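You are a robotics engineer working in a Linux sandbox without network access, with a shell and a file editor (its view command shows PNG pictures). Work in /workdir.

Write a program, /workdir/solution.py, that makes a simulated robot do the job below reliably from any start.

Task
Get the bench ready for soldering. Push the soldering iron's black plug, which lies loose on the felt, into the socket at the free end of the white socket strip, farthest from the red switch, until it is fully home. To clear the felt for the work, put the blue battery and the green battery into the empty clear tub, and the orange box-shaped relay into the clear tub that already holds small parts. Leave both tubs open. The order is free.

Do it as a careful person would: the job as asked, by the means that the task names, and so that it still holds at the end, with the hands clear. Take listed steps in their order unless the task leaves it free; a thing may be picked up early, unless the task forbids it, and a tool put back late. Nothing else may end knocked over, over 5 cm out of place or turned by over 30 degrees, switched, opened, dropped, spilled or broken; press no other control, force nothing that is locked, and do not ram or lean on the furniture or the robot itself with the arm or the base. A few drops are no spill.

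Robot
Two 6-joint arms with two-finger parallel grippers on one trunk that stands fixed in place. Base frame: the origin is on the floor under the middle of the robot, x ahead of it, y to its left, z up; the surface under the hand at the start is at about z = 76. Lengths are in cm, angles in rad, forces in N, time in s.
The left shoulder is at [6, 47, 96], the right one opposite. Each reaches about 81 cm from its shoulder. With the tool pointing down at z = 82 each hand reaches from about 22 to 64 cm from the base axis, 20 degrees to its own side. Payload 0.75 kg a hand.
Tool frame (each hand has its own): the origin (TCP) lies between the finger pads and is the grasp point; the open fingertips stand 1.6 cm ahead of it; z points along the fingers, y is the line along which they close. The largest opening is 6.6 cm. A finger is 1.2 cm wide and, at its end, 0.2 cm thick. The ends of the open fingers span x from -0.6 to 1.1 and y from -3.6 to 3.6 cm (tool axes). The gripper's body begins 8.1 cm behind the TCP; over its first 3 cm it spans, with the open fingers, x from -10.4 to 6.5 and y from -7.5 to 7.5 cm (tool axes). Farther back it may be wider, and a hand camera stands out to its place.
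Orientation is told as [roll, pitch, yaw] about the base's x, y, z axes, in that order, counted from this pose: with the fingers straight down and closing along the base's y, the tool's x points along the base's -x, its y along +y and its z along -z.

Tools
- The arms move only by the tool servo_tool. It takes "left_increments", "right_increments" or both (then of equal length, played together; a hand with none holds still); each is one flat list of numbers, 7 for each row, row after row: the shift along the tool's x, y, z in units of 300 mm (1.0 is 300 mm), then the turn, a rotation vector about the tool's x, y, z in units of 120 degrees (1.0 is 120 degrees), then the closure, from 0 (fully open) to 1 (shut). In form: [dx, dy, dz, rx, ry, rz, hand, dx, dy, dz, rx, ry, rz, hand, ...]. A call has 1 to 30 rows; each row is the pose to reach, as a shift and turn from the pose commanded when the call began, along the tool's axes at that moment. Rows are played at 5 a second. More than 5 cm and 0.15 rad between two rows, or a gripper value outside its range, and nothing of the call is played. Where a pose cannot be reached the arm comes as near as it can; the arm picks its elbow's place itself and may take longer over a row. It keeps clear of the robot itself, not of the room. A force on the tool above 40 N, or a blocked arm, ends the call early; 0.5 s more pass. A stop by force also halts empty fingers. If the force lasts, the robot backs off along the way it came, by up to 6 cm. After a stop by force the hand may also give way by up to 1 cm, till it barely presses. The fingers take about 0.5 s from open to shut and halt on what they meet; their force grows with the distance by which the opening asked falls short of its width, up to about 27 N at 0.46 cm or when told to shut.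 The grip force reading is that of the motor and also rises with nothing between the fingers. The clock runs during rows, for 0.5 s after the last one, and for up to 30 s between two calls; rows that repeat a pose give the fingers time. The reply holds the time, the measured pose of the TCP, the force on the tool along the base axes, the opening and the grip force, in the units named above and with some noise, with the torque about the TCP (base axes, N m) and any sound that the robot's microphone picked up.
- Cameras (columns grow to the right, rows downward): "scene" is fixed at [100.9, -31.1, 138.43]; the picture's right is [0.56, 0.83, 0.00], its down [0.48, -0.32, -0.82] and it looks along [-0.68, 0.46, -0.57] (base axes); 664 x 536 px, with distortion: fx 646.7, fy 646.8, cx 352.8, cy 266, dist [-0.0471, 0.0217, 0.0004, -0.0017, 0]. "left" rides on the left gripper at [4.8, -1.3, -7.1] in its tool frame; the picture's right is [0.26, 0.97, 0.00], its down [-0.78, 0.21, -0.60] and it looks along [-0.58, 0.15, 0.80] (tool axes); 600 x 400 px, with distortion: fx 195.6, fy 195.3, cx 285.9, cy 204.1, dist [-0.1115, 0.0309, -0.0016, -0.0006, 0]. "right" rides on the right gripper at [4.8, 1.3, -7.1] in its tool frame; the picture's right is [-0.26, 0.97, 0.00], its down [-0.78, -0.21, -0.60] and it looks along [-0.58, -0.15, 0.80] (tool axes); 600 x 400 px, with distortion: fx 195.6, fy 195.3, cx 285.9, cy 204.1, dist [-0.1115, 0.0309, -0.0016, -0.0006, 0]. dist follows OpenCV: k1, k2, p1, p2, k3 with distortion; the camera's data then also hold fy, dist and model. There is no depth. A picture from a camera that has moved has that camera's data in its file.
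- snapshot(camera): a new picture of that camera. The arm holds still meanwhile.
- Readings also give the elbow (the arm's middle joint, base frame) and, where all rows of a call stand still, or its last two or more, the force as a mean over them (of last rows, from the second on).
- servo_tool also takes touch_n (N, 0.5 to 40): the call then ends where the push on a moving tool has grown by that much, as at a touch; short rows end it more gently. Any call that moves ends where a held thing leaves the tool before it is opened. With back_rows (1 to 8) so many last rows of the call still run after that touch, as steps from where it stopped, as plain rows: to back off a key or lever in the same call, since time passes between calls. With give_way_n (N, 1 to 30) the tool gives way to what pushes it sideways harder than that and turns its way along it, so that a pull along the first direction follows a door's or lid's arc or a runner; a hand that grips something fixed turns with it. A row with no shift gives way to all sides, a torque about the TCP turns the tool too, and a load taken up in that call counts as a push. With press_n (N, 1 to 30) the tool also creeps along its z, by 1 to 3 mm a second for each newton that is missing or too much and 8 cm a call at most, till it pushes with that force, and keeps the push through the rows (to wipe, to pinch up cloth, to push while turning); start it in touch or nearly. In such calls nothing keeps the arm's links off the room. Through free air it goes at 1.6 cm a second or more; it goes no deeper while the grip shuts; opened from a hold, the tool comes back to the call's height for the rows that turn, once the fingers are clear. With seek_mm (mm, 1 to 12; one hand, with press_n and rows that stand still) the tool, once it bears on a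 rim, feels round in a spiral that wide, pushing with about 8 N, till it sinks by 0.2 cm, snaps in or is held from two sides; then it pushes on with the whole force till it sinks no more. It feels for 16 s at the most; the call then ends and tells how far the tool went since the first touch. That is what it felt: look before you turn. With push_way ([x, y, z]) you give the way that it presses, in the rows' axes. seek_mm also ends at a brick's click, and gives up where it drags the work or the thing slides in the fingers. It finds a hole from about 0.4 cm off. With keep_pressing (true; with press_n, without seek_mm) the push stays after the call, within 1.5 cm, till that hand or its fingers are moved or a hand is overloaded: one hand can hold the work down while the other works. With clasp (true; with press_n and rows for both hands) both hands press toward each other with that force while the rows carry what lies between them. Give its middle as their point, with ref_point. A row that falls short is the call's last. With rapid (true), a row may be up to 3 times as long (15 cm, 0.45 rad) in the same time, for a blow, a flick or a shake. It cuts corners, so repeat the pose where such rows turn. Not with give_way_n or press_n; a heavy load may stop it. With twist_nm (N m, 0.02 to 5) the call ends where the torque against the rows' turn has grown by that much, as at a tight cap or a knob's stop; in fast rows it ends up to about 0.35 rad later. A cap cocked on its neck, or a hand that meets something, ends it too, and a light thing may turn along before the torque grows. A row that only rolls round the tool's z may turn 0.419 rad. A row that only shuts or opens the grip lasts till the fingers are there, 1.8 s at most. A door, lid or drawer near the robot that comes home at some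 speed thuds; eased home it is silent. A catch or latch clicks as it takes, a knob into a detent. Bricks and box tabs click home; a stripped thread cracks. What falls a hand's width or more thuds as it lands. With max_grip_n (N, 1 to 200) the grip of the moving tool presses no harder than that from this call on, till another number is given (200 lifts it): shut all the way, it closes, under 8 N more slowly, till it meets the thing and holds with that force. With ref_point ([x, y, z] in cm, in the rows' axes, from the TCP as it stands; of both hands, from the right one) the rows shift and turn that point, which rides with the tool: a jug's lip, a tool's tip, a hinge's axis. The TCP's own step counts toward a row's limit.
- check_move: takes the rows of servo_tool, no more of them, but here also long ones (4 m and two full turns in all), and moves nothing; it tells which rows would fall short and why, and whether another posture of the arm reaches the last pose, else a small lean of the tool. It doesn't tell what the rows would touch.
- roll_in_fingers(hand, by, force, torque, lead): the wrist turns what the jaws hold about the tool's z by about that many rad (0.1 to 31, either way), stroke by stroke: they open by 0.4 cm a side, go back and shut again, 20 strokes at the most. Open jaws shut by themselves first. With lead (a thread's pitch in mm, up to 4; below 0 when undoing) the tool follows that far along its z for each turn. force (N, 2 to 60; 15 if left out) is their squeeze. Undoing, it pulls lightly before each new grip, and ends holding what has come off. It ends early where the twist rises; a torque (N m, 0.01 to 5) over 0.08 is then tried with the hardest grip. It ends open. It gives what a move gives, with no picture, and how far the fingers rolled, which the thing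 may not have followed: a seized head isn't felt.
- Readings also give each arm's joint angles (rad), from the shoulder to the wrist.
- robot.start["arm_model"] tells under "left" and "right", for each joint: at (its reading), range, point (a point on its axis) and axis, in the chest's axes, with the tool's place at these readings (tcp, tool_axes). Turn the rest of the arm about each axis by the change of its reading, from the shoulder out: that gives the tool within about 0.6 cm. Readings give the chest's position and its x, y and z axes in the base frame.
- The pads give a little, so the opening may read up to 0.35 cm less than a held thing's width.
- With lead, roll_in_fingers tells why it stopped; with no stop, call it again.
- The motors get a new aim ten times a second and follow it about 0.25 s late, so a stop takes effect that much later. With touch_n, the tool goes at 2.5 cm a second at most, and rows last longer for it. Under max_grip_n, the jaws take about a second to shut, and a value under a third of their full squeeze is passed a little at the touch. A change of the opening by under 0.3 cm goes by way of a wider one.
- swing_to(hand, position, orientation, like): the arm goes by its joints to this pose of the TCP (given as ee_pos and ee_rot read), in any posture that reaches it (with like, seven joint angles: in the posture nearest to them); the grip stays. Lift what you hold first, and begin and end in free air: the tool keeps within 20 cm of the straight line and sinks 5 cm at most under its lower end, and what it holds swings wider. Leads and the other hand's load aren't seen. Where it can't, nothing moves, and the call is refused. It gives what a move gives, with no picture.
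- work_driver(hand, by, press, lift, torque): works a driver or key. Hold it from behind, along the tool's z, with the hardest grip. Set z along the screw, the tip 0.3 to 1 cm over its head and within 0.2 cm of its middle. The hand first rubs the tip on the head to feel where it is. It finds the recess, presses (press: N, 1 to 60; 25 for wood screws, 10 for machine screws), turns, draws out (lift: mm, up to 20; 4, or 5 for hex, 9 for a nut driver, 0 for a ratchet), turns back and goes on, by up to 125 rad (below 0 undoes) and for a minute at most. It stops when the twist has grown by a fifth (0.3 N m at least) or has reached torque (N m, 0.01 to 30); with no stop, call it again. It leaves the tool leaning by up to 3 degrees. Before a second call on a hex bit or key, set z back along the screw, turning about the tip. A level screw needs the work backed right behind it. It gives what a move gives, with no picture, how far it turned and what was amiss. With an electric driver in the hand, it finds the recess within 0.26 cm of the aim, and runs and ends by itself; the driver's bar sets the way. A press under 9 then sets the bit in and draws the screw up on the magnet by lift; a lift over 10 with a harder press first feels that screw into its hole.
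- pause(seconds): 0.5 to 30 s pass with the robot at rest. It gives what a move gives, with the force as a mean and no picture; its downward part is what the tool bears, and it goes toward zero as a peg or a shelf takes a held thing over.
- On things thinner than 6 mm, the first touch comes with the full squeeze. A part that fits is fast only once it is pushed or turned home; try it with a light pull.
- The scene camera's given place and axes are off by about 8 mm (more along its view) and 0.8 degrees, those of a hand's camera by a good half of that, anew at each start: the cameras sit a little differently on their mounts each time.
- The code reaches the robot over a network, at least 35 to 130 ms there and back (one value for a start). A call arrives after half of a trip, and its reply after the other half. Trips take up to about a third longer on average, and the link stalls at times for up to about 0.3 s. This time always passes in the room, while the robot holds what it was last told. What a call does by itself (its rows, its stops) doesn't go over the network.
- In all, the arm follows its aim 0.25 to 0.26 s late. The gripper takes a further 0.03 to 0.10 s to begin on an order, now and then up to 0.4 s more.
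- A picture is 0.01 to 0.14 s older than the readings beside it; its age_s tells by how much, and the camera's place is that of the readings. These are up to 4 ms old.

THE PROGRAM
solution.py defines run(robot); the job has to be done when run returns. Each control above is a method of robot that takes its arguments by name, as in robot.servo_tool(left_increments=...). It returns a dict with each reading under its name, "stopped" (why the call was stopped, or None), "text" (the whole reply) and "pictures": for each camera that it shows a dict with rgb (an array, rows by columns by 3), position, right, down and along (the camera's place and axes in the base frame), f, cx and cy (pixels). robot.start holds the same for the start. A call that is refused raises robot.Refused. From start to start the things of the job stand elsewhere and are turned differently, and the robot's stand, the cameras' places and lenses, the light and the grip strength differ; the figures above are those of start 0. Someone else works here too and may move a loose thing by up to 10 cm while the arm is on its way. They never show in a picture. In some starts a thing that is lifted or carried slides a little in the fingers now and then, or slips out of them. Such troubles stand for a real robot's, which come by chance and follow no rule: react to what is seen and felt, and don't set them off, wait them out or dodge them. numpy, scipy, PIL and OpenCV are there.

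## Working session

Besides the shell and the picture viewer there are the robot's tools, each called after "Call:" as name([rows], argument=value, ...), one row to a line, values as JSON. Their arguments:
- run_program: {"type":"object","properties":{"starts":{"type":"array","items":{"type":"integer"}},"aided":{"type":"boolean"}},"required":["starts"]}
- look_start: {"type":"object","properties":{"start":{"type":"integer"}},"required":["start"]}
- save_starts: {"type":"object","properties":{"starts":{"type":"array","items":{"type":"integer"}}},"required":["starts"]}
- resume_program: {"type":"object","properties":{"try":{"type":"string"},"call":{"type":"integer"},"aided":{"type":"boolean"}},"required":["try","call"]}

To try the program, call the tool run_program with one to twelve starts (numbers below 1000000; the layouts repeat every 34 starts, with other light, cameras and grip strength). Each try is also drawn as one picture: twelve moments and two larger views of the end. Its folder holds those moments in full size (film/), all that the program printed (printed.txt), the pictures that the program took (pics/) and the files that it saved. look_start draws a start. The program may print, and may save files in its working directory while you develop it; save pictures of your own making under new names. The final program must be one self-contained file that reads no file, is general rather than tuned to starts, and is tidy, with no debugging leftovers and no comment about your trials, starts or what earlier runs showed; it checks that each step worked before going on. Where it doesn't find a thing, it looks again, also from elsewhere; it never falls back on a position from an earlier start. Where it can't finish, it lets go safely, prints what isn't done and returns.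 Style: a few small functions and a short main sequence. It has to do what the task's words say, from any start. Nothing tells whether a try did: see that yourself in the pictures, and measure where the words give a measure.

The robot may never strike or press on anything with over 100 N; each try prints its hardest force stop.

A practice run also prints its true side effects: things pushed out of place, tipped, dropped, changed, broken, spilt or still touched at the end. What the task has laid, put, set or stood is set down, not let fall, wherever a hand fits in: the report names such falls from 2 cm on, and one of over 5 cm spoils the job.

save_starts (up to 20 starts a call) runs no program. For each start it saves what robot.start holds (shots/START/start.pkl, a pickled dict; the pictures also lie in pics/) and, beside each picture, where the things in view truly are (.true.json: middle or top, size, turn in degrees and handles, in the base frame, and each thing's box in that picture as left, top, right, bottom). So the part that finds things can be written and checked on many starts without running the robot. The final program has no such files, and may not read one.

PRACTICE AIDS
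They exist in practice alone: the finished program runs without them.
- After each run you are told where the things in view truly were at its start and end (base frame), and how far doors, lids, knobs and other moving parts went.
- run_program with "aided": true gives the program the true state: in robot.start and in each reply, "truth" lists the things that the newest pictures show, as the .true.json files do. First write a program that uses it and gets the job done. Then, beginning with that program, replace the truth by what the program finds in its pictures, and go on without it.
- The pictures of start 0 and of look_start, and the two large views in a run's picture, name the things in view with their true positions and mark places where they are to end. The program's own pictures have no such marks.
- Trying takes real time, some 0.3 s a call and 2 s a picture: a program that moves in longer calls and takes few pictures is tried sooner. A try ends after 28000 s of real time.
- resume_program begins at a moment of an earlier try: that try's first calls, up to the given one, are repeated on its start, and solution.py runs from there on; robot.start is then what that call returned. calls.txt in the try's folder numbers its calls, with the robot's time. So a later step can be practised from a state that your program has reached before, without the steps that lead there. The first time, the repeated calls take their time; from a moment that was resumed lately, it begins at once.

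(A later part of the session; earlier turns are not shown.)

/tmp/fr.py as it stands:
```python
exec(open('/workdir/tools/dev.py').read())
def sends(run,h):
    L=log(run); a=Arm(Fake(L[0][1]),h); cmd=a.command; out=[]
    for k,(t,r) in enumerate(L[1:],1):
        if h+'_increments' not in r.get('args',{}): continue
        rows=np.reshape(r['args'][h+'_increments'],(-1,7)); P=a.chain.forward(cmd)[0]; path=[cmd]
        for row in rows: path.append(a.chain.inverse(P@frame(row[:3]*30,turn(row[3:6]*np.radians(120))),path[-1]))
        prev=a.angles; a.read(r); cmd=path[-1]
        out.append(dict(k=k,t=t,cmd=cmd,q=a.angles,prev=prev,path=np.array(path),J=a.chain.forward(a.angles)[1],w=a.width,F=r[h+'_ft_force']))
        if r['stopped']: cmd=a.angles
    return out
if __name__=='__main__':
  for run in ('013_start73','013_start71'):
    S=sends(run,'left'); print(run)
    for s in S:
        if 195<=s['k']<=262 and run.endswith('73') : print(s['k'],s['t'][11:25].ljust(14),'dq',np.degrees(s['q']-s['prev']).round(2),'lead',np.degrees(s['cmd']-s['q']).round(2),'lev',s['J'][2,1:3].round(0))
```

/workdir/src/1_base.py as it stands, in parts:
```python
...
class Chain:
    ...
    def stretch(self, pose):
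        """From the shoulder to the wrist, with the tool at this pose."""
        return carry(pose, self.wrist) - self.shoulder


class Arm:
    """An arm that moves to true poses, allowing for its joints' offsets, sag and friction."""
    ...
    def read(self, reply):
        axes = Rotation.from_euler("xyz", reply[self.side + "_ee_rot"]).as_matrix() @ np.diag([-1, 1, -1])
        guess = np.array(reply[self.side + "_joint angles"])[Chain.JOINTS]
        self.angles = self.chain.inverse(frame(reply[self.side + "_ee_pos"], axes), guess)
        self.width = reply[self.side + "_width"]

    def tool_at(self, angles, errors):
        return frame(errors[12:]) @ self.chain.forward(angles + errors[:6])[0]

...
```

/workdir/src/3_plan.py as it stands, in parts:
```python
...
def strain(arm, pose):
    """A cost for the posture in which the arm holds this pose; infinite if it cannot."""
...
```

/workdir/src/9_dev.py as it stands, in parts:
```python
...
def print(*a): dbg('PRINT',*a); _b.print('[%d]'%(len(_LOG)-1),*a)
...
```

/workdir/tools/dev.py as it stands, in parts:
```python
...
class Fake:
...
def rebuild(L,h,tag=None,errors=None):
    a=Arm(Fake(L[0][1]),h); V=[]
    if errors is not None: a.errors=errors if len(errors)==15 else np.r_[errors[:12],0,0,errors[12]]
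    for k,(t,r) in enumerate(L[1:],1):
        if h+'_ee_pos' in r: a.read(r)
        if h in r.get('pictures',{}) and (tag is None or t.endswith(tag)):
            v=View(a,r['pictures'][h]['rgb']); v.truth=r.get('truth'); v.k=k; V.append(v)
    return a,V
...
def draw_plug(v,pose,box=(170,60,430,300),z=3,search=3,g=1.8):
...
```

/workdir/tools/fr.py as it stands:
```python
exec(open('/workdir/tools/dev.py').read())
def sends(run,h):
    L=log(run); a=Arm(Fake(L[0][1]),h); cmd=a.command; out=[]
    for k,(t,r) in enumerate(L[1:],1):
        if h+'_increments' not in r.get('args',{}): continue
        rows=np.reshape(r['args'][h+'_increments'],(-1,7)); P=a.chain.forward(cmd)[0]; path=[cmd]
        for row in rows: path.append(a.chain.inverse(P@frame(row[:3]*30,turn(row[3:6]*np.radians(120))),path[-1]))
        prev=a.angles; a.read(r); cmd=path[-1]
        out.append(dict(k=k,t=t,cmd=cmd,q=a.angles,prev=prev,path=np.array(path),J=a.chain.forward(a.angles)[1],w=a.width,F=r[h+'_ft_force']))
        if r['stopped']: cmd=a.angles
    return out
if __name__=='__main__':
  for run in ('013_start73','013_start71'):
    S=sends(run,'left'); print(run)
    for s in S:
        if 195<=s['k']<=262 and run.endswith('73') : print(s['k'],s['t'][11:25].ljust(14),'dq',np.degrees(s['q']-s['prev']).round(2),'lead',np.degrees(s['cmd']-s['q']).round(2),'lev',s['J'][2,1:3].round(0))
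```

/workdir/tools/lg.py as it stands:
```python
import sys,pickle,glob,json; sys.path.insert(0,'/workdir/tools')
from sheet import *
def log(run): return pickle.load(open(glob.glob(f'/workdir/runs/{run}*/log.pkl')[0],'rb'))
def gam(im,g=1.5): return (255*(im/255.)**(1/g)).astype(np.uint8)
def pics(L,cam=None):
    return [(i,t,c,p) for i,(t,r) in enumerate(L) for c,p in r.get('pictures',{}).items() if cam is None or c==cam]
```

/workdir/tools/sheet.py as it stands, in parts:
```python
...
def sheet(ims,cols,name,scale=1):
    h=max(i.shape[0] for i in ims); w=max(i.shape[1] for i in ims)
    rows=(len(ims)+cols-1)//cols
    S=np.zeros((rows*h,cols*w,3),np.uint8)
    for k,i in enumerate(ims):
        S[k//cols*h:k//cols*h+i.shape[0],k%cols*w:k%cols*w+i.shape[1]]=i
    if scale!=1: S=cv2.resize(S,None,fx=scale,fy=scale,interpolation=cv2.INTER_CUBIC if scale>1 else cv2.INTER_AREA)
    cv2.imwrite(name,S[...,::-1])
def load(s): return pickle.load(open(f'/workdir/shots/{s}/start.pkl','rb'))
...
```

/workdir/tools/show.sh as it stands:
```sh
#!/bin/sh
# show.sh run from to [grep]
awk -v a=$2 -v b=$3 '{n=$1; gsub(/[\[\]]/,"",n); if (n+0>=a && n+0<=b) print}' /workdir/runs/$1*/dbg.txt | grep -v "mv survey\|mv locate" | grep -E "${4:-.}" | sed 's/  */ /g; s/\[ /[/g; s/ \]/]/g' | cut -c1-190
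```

View /workdir/view/a.png

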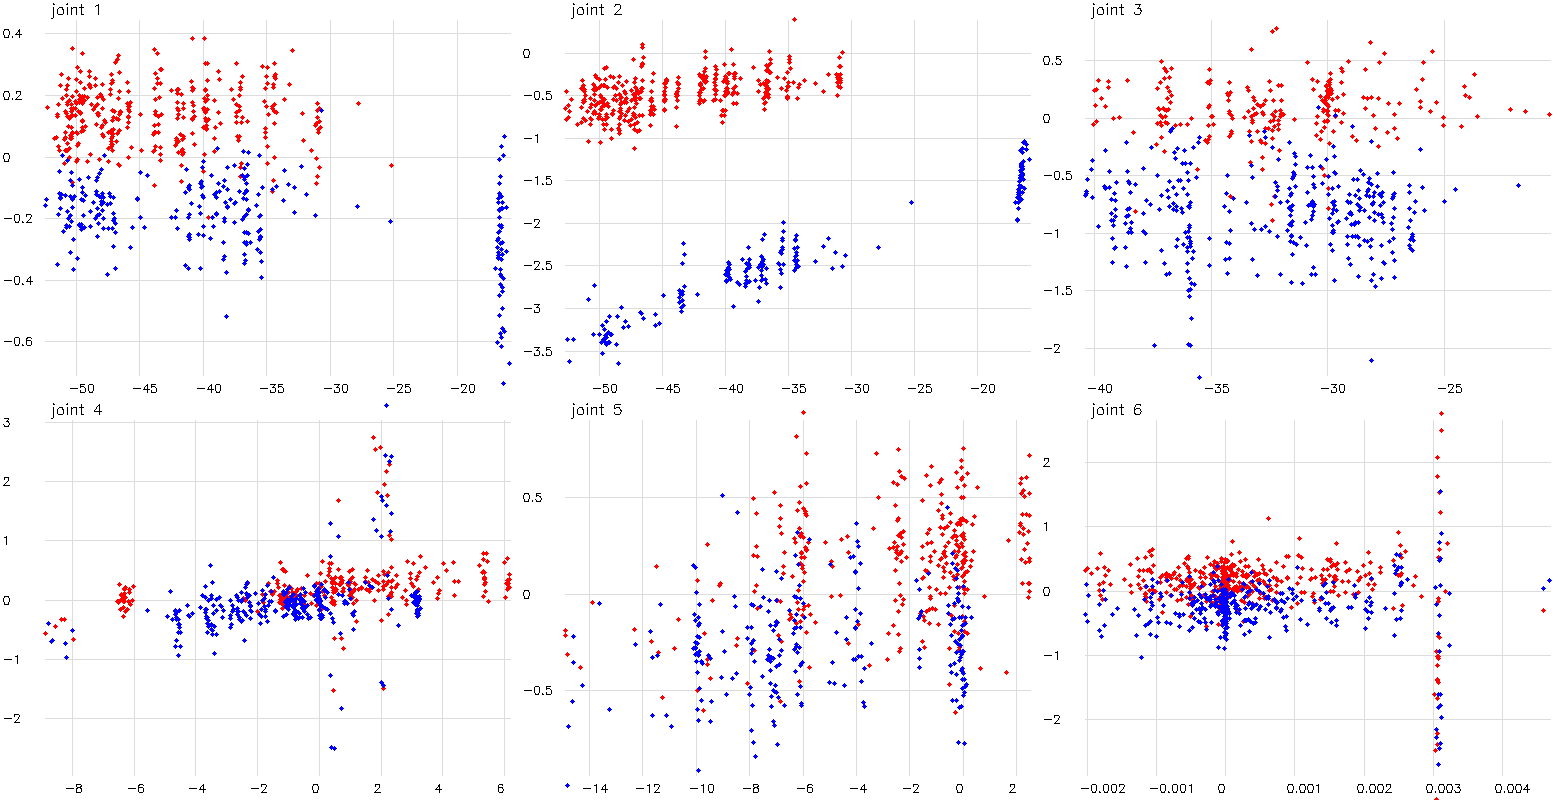

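```bash
cd /workdir && python tools/fr.py | cut -c1-175; tools/show.sh 013_start73 195 262 | cut -c1-170
```

```text
013_start73
196 measure_socket dq [ 2.45  0.01  0.52 -8.3   1.28 24.98] lead [ 0.08 -1.25 -0.5   0.04 -0.08  0.19] lev [-62. -36.]
198 locate         dq [  8.26  -1.84  -0.21  19.97   1.24 -57.79] lead [ 0.17 -0.67 -0.56 -0.06 -0.13  0.12] lev [-61. -36.]
200 locate         dq [  8.49  -0.03   0.43 -23.09  -0.57  65.56] lead [ 0.25 -0.39 -1.09 -0.27  0.41  0.43] lev [-61. -36.]
202 pick_plug      dq [  5.99   0.83  12.42 -23.23 -15.26  32.41] lead [ 0.34 -0.31 -0.05 -0.97 -0.2   0.91] lev [-62. -36.]
203 pick_plug      dq [ 0.15  1.2   0.54 -1.76 -1.47  1.92] lead [ 0.27 -0.39 -0.05 -0.73 -0.24  0.71] lev [-62. -36.]
204 pick_plug      dq [-0.07  0.03 -0.    0.09 -0.2  -0.16] lead [-0.07 -0.87 -0.07 -0.35 -0.07  0.3 ] lev [-62. -36.]
206 pick_plug      dq [-1.52  5.52 -5.66  0.77 -0.38 -1.68] lead [-0.13 -0.56 -0.61 -0.67 -0.62  0.55] lev [-63. -36.]
208 pick_plug/grip dq [-0.01  0.06 -0.08 -0.34 -0.61  0.57] lead [-0.12 -0.63 -0.53 -0.33 -0.01 -0.02] lev [-64. -36.]
209 pick_plug      dq [-1.03  4.42 -4.09 -0.04 -0.78 -1.12] lead [-0.14 -0.69 -0.66 -0.35 -0.03  0.37] lev [-65. -36.]
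210 pick_plug      dq [-0.41  1.52 -1.77  0.4   0.48 -0.55] lead [-0.16 -0.45 -1.06 -0.15  0.42  0.09] lev [-65. -36.]
211 pick_plug/grip dq [-0.05  0.38 -0.81  0.49  0.65 -0.6 ] lead [-0.1  -0.83 -0.25 -0.64 -0.22  0.68] lev [-65. -36.]
213 insert         dq [-0.08 -5.35 -1.67  3.73  6.74 -5.63] lead [-0.07 -3.62 -0.5  -0.32 -0.11  0.32] lev [-65. -37.]
214 insert         dq [-22.54  -7.85  12.68  45.16 -18.41 -78.65] lead [ 0.01 -0.66 -0.69 -0.35 -0.24  0.57] lev [-65. -40.]
215 insert         dq [ 0.22  1.26  0.46 -0.12 -1.37  0.39] lead [ 0.22 -0.5  -0.19  0.1  -0.32  0.  ] lev [-65. -40.]
216 insert         dq [-0.08  1.11  0.33  0.76 -1.19 -1.1 ] lead [-0.2  -0.57 -0.26  0.29 -0.06 -0.04] lev [-65. -39.]
217 insert         dq [-0.09  0.03 -1.25  0.13  0.87  0.02] lead [-0.17 -1.04 -0.28  0.34 -0.3  -0.11] lev [-66. -40.]
218 insert         dq [-0.05 -0.02  1.69  0.48 -0.64 -0.42] lead [ 0.06 -1.66  0.01 -0.08 -0.63  0.25] lev [-65. -39.]
220 insert         dq [ -0.45  -3.05  12.35  31.48 -19.06 -33.17] lead [-0.1  -3.36  0.17  0.31 -0.66  0.06] lev [-65. -40.]
221 insert         dq [-0.05 -0.21  0.24  1.12 -0.09 -0.92] lead [-0.06 -3.29  0.12  0.56 -0.8  -0.2 ] lev [-65. -40.]
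222 insert/lower   dq [-0.02 -0.    0.04  0.89 -0.69 -0.95] lead [ 0.17 -0.64 -0.15  1.25 -0.5  -0.89] lev [-65. -40.]
223 insert/lower   dq [ 0.14  0.37  0.02 -0.19 -0.09  0.29] lead [ 0.21 -0.61 -0.5   2.89 -0.5  -2.66] lev [-65. -40.]
224 insert/lower   dq [ 0.02  0.48 -0.38  1.76 -0.32 -1.72] lead [-0.17 -0.69 -0.57  2.63 -0.61 -2.47] lev [-65. -40.]
225 insert/lower   dq [-0.01  0.15  0.35  4.37 -0.66 -4.2 ] lead [-0.16 -0.44  0.05 -0.2  -0.19  0.15] lev [-65. -40.]
226 insert         dq [ 0.02 -1.31 -0.12 -9.6   1.47  9.61] lead [-0.18 -3.39 -0.54  1.6   0.07 -1.37] lev [-65. -40.]
227 insert         dq [ 0.02 -0.17 -0.24 -2.19  0.31  2.28] lead [-0.2  -3.44 -0.48  3.29 -0.07 -3.24] lev [-65. -40.]
229 insert         dq [ 0.43 -0.09  1.25  4.54 -2.18 -3.23] lead [ 0.2  -3.35  0.25  1.82 -0.55 -1.78] lev [-65. -40.]
230 insert         dq [ 0.03  0.01  0.04  3.16 -0.28 -3.15] lead [ 0.2  -1.17 -0.12 -1.87 -0.6   2.  ] lev [-65. -40.]
231 insert/lower   dq [ 0.07  0.05  0.05 -5.72 -0.24  5.78] lead [ 0.14 -0.61 -0.81 -0.11 -0.15  0.15] lev [-65. -40.]
232 insert/lower   dq [-0.19  0.45 -0.58  0.42  0.23 -0.68] lead [-0.   -0.67 -0.41  1.4  -0.68 -1.25] lev [-65. -40.]
233 insert/lower   dq [ 0.05  0.43  0.3   2.16 -0.41 -2.39] lead [ 0.27 -0.71  0.3   1.01 -0.7  -0.66] lev [-65. -40.]
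234 insert/lower   dq [ 0.04  0.12  0.11  1.86 -0.4  -1.81] lead [ 0.24 -0.43  0.2   1.   -0.55 -0.73] lev [-65. -40.]
235 insert/lower   dq [ 0.04  0.06  0.08  1.9  -0.4  -1.91] lead [ 0.19 -0.09  0.11  1.03 -0.39 -0.78] lev [-65. -40.]
236 insert/lower   dq [ 0.    0.19 -0.23  0.45 -0.11 -0.61] lead [ 0.13  0.13 -0.03  2.59 -0.52 -2.21] lev [-65. -40.]
237 insert         dq [ 0.03 -1.1   0.04 -8.71  1.53  9.27] lead [ 0.04 -3.36  0.24  0.22 -0.13 -0.11] lev [-65. -40.]
238 insert         dq [ 0.01 -0.01 -0.98 -3.32  0.79  3.54] lead [ 0.08 -3.24 -0.45  1.35 -0.54 -1.41] lev [-65. -40.]
239 insert         dq [ 0.01 -0.21  0.71  2.07 -0.51 -2.49] lead [-0.02 -3.27  0.24  2.75 -0.69 -2.69] lev [-65. -40.]
240 insert         dq [-0.02 -0.05 -0.54  1.35  0.19 -1.24] lead [-0.16 -3.25 -0.53  2.55 -0.3  -2.37] lev [-65. -40.]
242 insert         dq [-0.33  0.06 -0.02  5.63  0.33 -6.29] lead [-0.27 -0.49 -0.52  1.95  0.11 -1.97] lev [-65. -40.]
243 insert         dq [-0.14  0.9  -0.03  0.46  0.43 -0.86] lead [-0.2  -0.56 -0.36  1.96 -0.1  -1.8 ] lev [-65. -40.]
244 insert/lower   dq [ 0.    0.45 -0.01  2.98 -0.44 -2.69] lead [ 0.23 -0.6   0.05  0.89 -0.55 -0.87] lev [-65. -40.]
245 insert/lower   dq [ 0.04  0.13  0.35  2.87 -0.63 -3.1 ] lead [ 0.19 -0.33  0.1  -0.35 -0.17  0.57] lev [-65. -40.]
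246 insert/lower   dq [ 0.06  0.13 -0.06  2.05 -0.14 -2.07] lead [ 0.13 -0.06 -0.68 -0.96  0.02  1.29] lev [-65. -40.]
247 insert/lower   dq [-0.01  0.24 -0.34  0.32 -0.11  0.04] lead [ 0.01  0.11 -0.35  0.45 -0.26 -0.53] lev [-65. -40.]
248 insert         dq [  0.07  -0.74  -0.23 -10.85   1.56  10.87] lead [-0.14 -3.53  0.22  2.45 -0.21 -2.38] lev [-65. -40.]
249 insert         dq [-0.19 -0.99  1.8   2.2  -0.2  -2.35] lead [-0.18 -3.4   0.32  2.17 -0.59 -2.15] lev [-64. -39.]
250 insert         dq [-0.03 -0.71 -0.52  0.61 -0.06 -0.9 ] lead [-0.06 -3.34 -0.37  1.77 -0.64 -1.6 ] lev [-65. -40.]
251 insert         dq [-0.   -0.03  0.62  0.3  -0.17 -0.09] lead [ 0.2  -2.93  0.33  0.84 -0.54 -0.61] lev [-64. -40.]
253 insert         dq [ 0.04  0.18 -0.2   3.44 -0.19 -3.95] lead [ 0.23 -0.6  -0.74  0.06 -0.68  0.09] lev [-65. -40.]
254 insert         dq [-0.03  0.85 -0.24 -0.24 -0.29  0.41] lead [ 0.09 -0.72 -0.56  0.47 -0.71 -0.48] lev [-65. -40.]
255 insert/lower   dq [ 0.06  0.31  0.26  1.6  -0.27 -1.98] lead [ 0.03 -0.72  0.36  1.2  -0.74 -1.01] lev [-65. -39.]
256 insert/lower   dq [ 0.04  0.12  0.03 -0.14 -0.38  0.15] lead [-0.22 -0.44  0.02  3.14 -0.58 -2.99] lev [-65. -39.]
257 insert/lower   dq [-0.01  0.14 -0.05  2.35 -0.37 -2.28] lead [-0.21 -0.17 -0.41  2.65 -0.43 -2.59] lev [-65. -40.]
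258 insert/lower   dq [-0.13  0.33 -0.28  4.11 -0.04 -4.26] lead [-0.07 -0.1  -0.33  0.45 -0.24 -0.27] lev [-65. -40.]
259 insert         dq [  0.04  -1.17   0.52 -11.16   0.95  11.54] lead [ 0.13 -3.28  0.1   1.75  0.04 -1.66] lev [-64. -40.]
260 insert         dq [-0.15 -0.03 -0.76  0.25  0.51 -0.33] lead [-0.14 -3.07 -0.94 -0.52  0.06  0.63] lev [-65. -40.]
261 insert         dq [-0.03 -0.08 -0.48 -1.69  0.48  1.52] lead [-0.12 -3.14 -0.84  0.42 -0.02 -0.16] lev [-65. -40.]
013_start71
[196] mv measure_socket [62.4 22.62 88.99] err [-0.1 -0.04 -0.22] [0.2 0.2 -0.1] F [-19.5, 10.6, -2.7] w 6.59
[197] find_socket [64.9 18.99 80.04] y0.1 t0.0 
[201] best_plug [57.1 6.45 75.99] y33.7 t0.3 0.86 zaxis [-0.12 -0.29] TRUE [([57.8, 7.0, 78.1], 124.0, 1)]
[201] find_plug [57.1 6.45 75.99] y33.7 t0.3 TRUE [([57.8, 7.0, 78.1], 124.0, 1)]
[201] plan_plugging 1.64 [0. 0. 3.15] y144.0 t36.0 [64.9 18.99 80.04] y0.1 t0.0
[202] mv pick_plug [52.97 6.58 86.] err [-0.08 0.06 -0.01] [-0. 0.5 0.1] F [1.3, -2.5, 6.2] w 6.59
[203] mv pick_plug [52.97 6.58 84.79] err [-0.02 -0.01 -0.05] [0.1 -0.1 0.] F [3.2, -3.2, 5.6] w 6.59
[204] mv pick_plug [52.97 6.58 84.79] err [0.03 -0.02 -0.08] [0. -0.1 -0.1] F [2.7, -6.6, 4.0] w 6.59
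[205] fit_plug 1 [57.03 6.48 76.07] y33.8 t0.2 0.8 zaxis [-0.17 -0.07] c [57.69 6.92 78.17] TRUE [([57.8, 7.0, 78.1], 124.0, 1)]
[205] fit_plug 3 [57.07 6.48 76.03] y33.6 t0.4 0.86 zaxis [-0.08 -0.36] c [57.74 6.91 78.14] TRUE [([57.8, 7.0, 78.1], 124.0, 1)]
[206] mv pick_plug [55.01 6.53 82.01] err [-0.01 -0.04 0.16] [0.1 0.1 0.2] F [-15.5, 16.0, 4.2] w 6.59
[207] fit_plug 1 [57.02 6.5 76.09] y34.5 t0.8 0.88 zaxis [-0.44 -0.69] c [57.66 6.93 78.2] TRUE [([57.8, 7.0, 78.1], 124.0, 1)]
[207] fit_plug 4 [57.06 6.49 76.05] y33.8 t0.5 0.86 zaxis [-0.19 -0.44] c [57.72 6.92 78.16] TRUE [([57.8, 7.0, 78.1], 124.0, 1)]
[209] mv pick_plug [56.46 6.48 80.01] err [0.08 -0.13 -0.04] [-0.2 -0.3 -0.3] F [-16.8, 16.7, 4.4] w 5.4
[210] mv pick_plug [57.05 6.47 79.2] err [-0.05 0.06 0.07] [0. -0.1 0.1] F [-14.7, 16.3, 3.5] w 5.4
[212] fit_plug 1 [57.06 6.63 76.04] y33.0 t1.7 0.7 zaxis [0.5 -1.57] c [57.75 7.01 78.15] TRUE [([57.9, 7.0, 78.1], 124.0, 2)]
[213] mv insert [56.99 6.61 85.99] err [-0. 0.17 -0.81] [0.7 0.7 0.2] F [1.0, -0.2, -9.3] w 3.4
[214] mv insert [64.88 18.98 86.] err [0.04 0.06 0.73] [-0.1 -0.5 -0.1] F [-22.7, 7.9, 1.0] w 3.4
[215] mv insert [64.88 18.98 85.23] err [-0.07 -0.03 0.01] [0.1 -0.1 0.2] F [-0.2, 1.5, 4.2] w 3.4
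[216] mv insert [64.88 18.98 84.23] err [-0.08 0.01 -0.22] [0.2 0. -0.] F [3.3, -2.7, 5.2] w 3.4
[217] mv insert [64.88 18.98 84.23] err [0.26 -0.11 0.43] [-0.1 -0.2 -0.1] F [5.2, -2.7, 2.5] w 3.4
[218] mv insert [64.88 18.98 84.23] err [-0.31 0.15 -0.56] [0.1 0.7 -0.] F [12.1, -5.3, 1.3] w 3.4
[219] fit_plug 1 [64.11 19.32 80.24] y1.2 t13.1 0.48 zaxis [11.61 -5.91] c [65.32 19.12 82.12] TRUE [([65.5, 19.1, 82.5], 91.0, 0)]
[220] mv insert [64.65 19.17 84.1] err [-0.02 0.01 -0.37] [0.3 0.2 -0.1] F [17.8, -7.3, -11.2] w 3.4
[221] mv insert [64.65 19.17 83.85] err [-0.03 0.03 0.02] [0. 0.1 -0.] F [18.5, -5.9, -11.1] w 3.4
[222] mv insert/lower [64.65 19.17 83.51] err [0.15 0.12 0.47] [0. -0.5 0.3] F [-6.8, 2.4, 4.6] w 3.4
[223] mv insert/lower [64.65 19.17 83.16] err [0.02 0.04 0.38] [0.1 -0.1 0.3] F [-15.3, 4.6, 6.2] w 3.4
[224] mv insert/lower [64.65 19.17 82.81] err [0.2 -0.06 0.58] [-0.1 -0.5 0.3] F [-13.9, 4.1, 7.1] w 3.4
[225] mv insert/lower [64.65 19.17 82.46] err [0.23 -0.06 0.8] [-0.5 -0.9 0.5] F [3.3, -0.2, 5.6] w 3.4
[225] lower 1.06 
[226] mv insert [64.65 19.17 84.3] err [0.05 0.05 -0.1] [0.1 -0.1 0.5] F [1.6, -1.3, -9.4] w 3.4
[227] mv insert [64.65 19.17 84.5] err [0.09 0.06 -0.08] [0.2 0.1 0.6] F [-0.9, -0.2, -9.8] w 3.4
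[228] fit_plug 1 [65.01 19.11 80.94] y-1.3 t0.8 0.44 zaxis [0.51 -0.63] c [65.83 19.07 83.04] TRUE [([65.9, 19.2, 83.4], 91.0, 13)]
[229] mv insert [64.59 19.15 84.1] err [-0.02 -0.05 0.08] [-0.2 -0. -0.2] F [17.4, -4.3, -10.9] w 3.4
[230] mv insert [64.59 19.15 83.85] err [0.04 -0.18 0.46] [-0.6 -0.5 -0.3] F [0.8, 0.4, 2.3] w 3.4
[231] mv insert/lower [64.59 19.15 83.96] err [-0.01 0.08 0.07] [0.2 -0.1 0.3] F [-14.8, 4.5, 6.4] w 3.4
[232] mv insert/lower [64.59 19.15 83.61] err [0.21 0.14 0.29] [0.2 -0.1 0.2] F [-14.5, 1.8, 7.7] w 3.4
[233] mv insert/lower [64.59 19.15 83.26] err [0.08 0.14 0.09] [0.4 -0. 0.] F [1.2, 2.0, 2.7] w 3.4
[234] mv insert/lower [64.59 19.15 82.91] err [0.1 0.12 0.35] [0.3 -0.3 0.1] F [2.5, 1.8, 5.0] w 3.4
[235] mv insert/lower [64.59 19.15 82.56] err [0.15 0.08 0.7] [0.2 -0.6 0.2] F [-3.3, 2.5, 8.7] w 3.4
[236] mv insert/lower [64.59 19.15 82.21] err [0.25 0.05 1.02] [0.3 -0.8 0.1] F [-12.8, 4.0, 11.5] w 3.4
[236] lower 1.03 
[237] mv insert [64.59 19.15 84.3] err [-0.03 0.09 -0.4] [0.4 0.3 0.2] F [16.1, -4.7, -11.8] w 3.4
[238] mv insert [64.76 19.03 84.5] err [0.05 0.07 -0.16] [0.2 0.4 0.3] F [-0.1, -2.1, -6.6] w 3.4
[239] mv insert [64.76 19.03 84.5] err [-0.11 0.13 -0.26] [0.4 0.1 0.1] F [17.2, -3.7, -11.5] w 3.4
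[240] mv insert [64.76 19.03 84.5] err [0.11 -0.07 0.19] [-0. -0.3 -0.1] F [-0.2, -3.3, -7.4] w 3.4
[241] fit_plug 1 [65.18 18.82 81.25] y1.2 t0.3 0.51 zaxis [-0.33 0.02] c [65.96 18.84 83.35] TRUE [([66.0, 18.9, 83.8], 92.0, 13)]
[242] mv insert [64.78 19.04 84.08] err [0.19 -0.08 0.73] [-0.4 -0.8 0.3] F [-10.3, 1.6, 5.6] w 3.4
[243] mv insert [64.78 19.04 83.83] err [-0.01 0.04 -0.07] [0.1 0.1 -0.2] F [-9.6, 2.3, 5.7] w 3.4
[244] mv insert/lower [64.78 19.04 83.41] err [0.05 -0.01 0.04] [-0.3 -0. 0.] F [2.4, 0.8, 4.3] w 3.4
[245] mv insert/lower [64.78 19.04 83.06] err [0.04 0.01 0.21] [-0.2 -0.4 0.] F [0.8, 0.6, 6.0] w 3.4
[246] mv insert/lower [64.78 19.04 82.71] err [0.08 -0.11 0.56] [-0.4 -0.7 -0.1] F [-10.6, 5.0, 11.6] w 3.4
[247] mv insert/lower [64.78 19.04 82.36] err [0.23 -0.14 0.9] [-0.7 -0.8 0.2] F [-13.1, 4.8, 13.4] w 3.4
[247] lower 1.08 
[248] mv insert [64.78 19.04 84.28] err [-0.08 -0.06 -0.71] [0.1 0.7 0.1] F [11.8, -4.1, -10.7] w 3.4
[249] mv insert [64.45 19.26 84.48] err [-0.25 0.1 -0.9] [0.3 1. 0.1] F [17.0, -5.1, -12.1] w 3.4
[250] mv insert [64.45 19.26 84.48] err [0.17 -0.05 0.3] [-0.1 -0.4 -0.1] F [5.8, -3.4, -7.9] w 3.4
[251] mv insert [64.45 19.26 84.48] err [-0.07 0.08 -0.06] [-0. 0.1 0.1] F [14.2, -5.4, -9.7] w 3.4
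[252] fit_plug 1 [64.59 19.18 81.] y0.4 t0.4 0.49 zaxis [0.39 0.15] c [65.41 19.19 83.09] TRUE [([65.6, 19.2, 83.4], 91.0, 12)]
[253] mv insert [64.5 19.27 84.06] err [0.01 -0.13 0.48] [-0.3 -0.4 -0.2] F [-12.0, 4.3, 8.2] w 3.4
[254] mv insert [64.5 19.27 83.81] err [0.05 -0.01 -0.04] [-0.1 0.1 0.1] F [-13.7, 5.0, 7.1] w 3.4
[255] mv insert/lower [64.5 19.27 83.42] err [-0.08 -0.02 -0.07] [0.2 0.1 -0.1] F [2.9, -0.1, 2.9] w 3.4
[256] mv insert/lower [64.5 19.27 83.07] err [-0.04 0.04 0.16] [0.4 -0. 0.1] F [-4.4, 1.7, 8.4] w 3.4
[257] mv insert/lower [64.5 19.27 82.72] err [0.09 0.02 0.53] [0.2 -0.4 0.2] F [-12.0, 3.5, 11.0] w 3.4
[258] mv insert/lower [64.5 19.27 82.37] err [0.29 -0.03 0.87] [-0.2 -0.9 0.] F [-14.2, 1.7, 11.4] w 3.4
[258] lower 1.09 
[259] mv insert [64.5 19.27 84.26] err [-0.13 0.25 -0.64] [0.5 0.5 0.4] F [15.4, -5.3, -12.6] w 3.4
[260] mv insert [64.78 19.31 84.46] err [-0.1 0.1 -0.34] [0.1 0.1 0.2] F [-0.8, -1.4, -8.3] w 3.4
[261] mv insert [64.78 19.31 84.46] err [0.01 0.04 -0.06] [0.2 0.1 -0.] F [-0.6, -1.4, -8.2] w 3.4
[262] fit_plug 1 [65. 19.19 80.99] y-0.3 t0.2 0.49 zaxis [0.2 0.1] c [65.8 19.19 83.08] TRUE [([66.0, 19.2, 83.4], 91.0, 12)]
```

```bash
cd /workdir && cat > /tmp/f4.py <<'E'
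exec(open('/workdir/tools/fr.py').read().split("if __name__")[0])
S=sends('013_start73','left'); L=log('013_start73'); a=Arm(Fake(L[0][1]),'left'); a.errors=L[0][1]['errors_left']
print(a.chain.points,a.chain.axes,np.degrees(a.chain.rest),np.degrees(a.chain.limits),np.degrees(a.errors[:6]))
for s in S:
    if s['k'] in (210,214,216,220,225,244): 
        P=a.tool_at(s['q'],a.errors); print(s['k'],np.degrees(s['q']),P[:3,3],'strain',strain(a,P),norm(a.chain.stretch(P)), np.degrees(L[s['k']][1]['left_joint angles']))
R=pickle.load(open('/tmp/rows.pkl','rb'))
for j in (1,2,4):
  for sg in (1,-1):
    r=[x for x in R if x['dq'][j]*sg>0.3 and x['dl'][j]*sg>0.05]
    Y=np.array([x['lead'][j] for x in r])
    for name,f in (('tcp',lambda x:[1,x['lev'][j,2]]),('wr',lambda x:[1,x['lev'][j,1]]),('all',lambda x:[1,*x['lev'][j]])):
        X=np.array([f(x) for x in r]); w=np.ones(len(Y))
        for _ in range(6):
            c=np.linalg.lstsq(X*w[:,None],Y*w,rcond=None)[0]; e=Y-X@c; w=1/np.sqrt(1+(e/.3)**2)
        print(j+1,sg,name,len(Y),c.round(4).tolist(),'mad',round(np.median(abs(e))*1.48,3))
E
python /tmp/f4.py
```

```text
[[  5.99  46.99  91.19]
 [  5.99  46.99  95.99]
 [ 11.96  42.06 125.58]
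 [ 27.34  29.35 126.94]
 [ 35.03  23.   127.63]
 [ 34.94  23.06 117.15]] [[ 0.    0.   -1.  ]
 [ 0.64  0.77  0.  ]
 [ 0.64  0.77  0.  ]
 [-0.77  0.64 -0.07]
 [ 0.64  0.77 -0.  ]
 [ 0.01 -0.01  1.  ]] [39.56  3.44 82.65  0.09 94.54 39.49] [[-175.  175.]
 [-104.   70.]
 [   2.  178.]
 [-175.  175.]
 [-105.  126.]
 [-175.  175.]] [-0.88  0.16 -0.4   2.47  1.14  1.96]
210 [ 46.59  57.3   55.99 -37.98  44.    62.09] [57.    6.52 79.28] strain 0.5379038684565627 56.12454465531264 [ 46.58  57.41   0.    55.92 -37.99  44.12  62.11]
214 [ 23.92  44.49  66.19  11.4   32.98 -22.78] [64.92 19.05 86.73] strain 0.01006248933885931 53.88188505561562 [ 24.01  44.52   0.    66.29  11.29  32.77 -22.69]
216 [ 24.06  46.86  66.99  12.04  30.42 -23.5 ] [64.8  19.   84.01] strain 0.009640706701096742 53.687026524223604 [ 24.12  46.81   0.    66.98  12.09  30.42 -23.61]
220 [ 23.46  43.83  79.78  44.13  11.59 -57.06] [64.63 19.18 83.73] strain 1.5064542342258431 50.21487835647888 [ 23.38  43.77   0.    79.93  44.69  11.52 -57.7 ]
225 [ 23.55  44.62  80.06  52.07   9.74 -64.55] [64.88 19.11 83.26] strain 1.8197149550023894 50.1302593474451 [ 23.49  44.58   0.    80.1   52.6    9.63 -64.97]
244 [ 23.64  44.41  79.91  49.52  10.06 -61.42] [64.83 19.03 83.45] strain 1.7641502603264017 50.175387847412104 [ 23.61  44.4    0.    79.98  50.02  10.03 -61.88]
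2 1 tcp 399 [0.191, 0.0126] mad 0.188
2 1 wr 399 [0.4926, 0.0197] mad 0.181
2 1 all 399 [0.0514, 0.0204, 0.0007, 0.0014] mad 0.174
2 -1 tcp 212 [-0.4185, 0.0449] mad 0.225
2 -1 wr 212 [-0.102, 0.0582] mad 0.202
2 -1 all 212 [-1.1476, 0.0333, 0.0055, 0.015] mad 0.176
3 1 tcp 264 [0.2462, 0.0051] mad 0.193
3 1 wr 264 [0.1095, 0.0011] mad 0.199
3 1 all 264 [0.2551, 0.0, 0.0003, 0.0051] mad 0.192
3 -1 tcp 380 [-0.84, -0.0015] mad 0.323
3 -1 wr 380 [0.1622, 0.0331] mad 0.311
3 -1 all 380 [0.1303, -0.0, 0.033, -0.0009] mad 0.313
5 1 tcp 360 [0.2305, 0.0268] mad 0.247
5 1 wr 360 [0.1733, 4.907] mad 0.263
5 1 all 360 [-0.2926, 0.0183, 6.1804, 0.0209] mad 0.253
5 -1 tcp 268 [-0.1861, 0.0132] mad 0.231
5 -1 wr 268 [-0.2522, 4.1364] mad 0.226
5 -1 all 268 [-0.0742, -0.0032, 9.1991, 0.0153] mad 0.214
```

```bash
cd /workdir && cat > /tmp/h1.py <<'E'
exec(open('/workdir/tools/dev.py').read())
ims=[]
for run in ('013_start73','013_start71'):
    L=log(run); a,V=rebuild(L,'left','measure_held',L[0][1]['errors_left'])
    print([(v.k,[ (t['centre'],t['yaw'],t['tilt']) for t in v.truth if 'iron plug' in t['name']]) for v in V])
    for v in V[:3]:
        ims.append(lab(draw_plug(v,None,box=(190,110,400,330),z=2.5,g=1.5),'%s %d'%(run,v.k)))
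sheet(ims,3,'/workdir/view/a.png',1)
E
python /tmp/h1.py
```

```text
[(212, [([57.9, 7.0, 78.1], 124.0, 2)]), (219, [([65.5, 19.1, 82.5], 91.0, 0)]), (228, [([65.9, 19.2, 83.4], 91.0, 13)]), (241, [([66.0, 18.9, 83.8], 92.0, 13)]), (252, [([65.6, 19.2, 83.4], 91.0, 12)]), (262, [([66.0, 19.2, 83.4], 91.0, 12)]), (273, [([65.8, 18.9, 83.6], 91.0, 12)]), (283, [([66.1, 18.8, 83.5], 91.0, 11)]), (294, [([65.6, 19.3, 83.6], 90.0, 10)]), (336, [([57.7, 7.3, 78.1], 121.0, 2)]), (343, [([65.9, 18.9, 83.1], 89.0, 1)]), (356, [([65.8, 19.2, 83.3], 89.0, 13)]), (367, [([66.0, 19.0, 83.4], 90.0, 14)]), (379, [([65.8, 19.3, 83.6], 90.0, 14)])]
[(209, [([46.0, -2.5, 78.1], 77.0, 1)]), (214, [([65.9, 19.1, 83.6], 90.0, 15)])]
```

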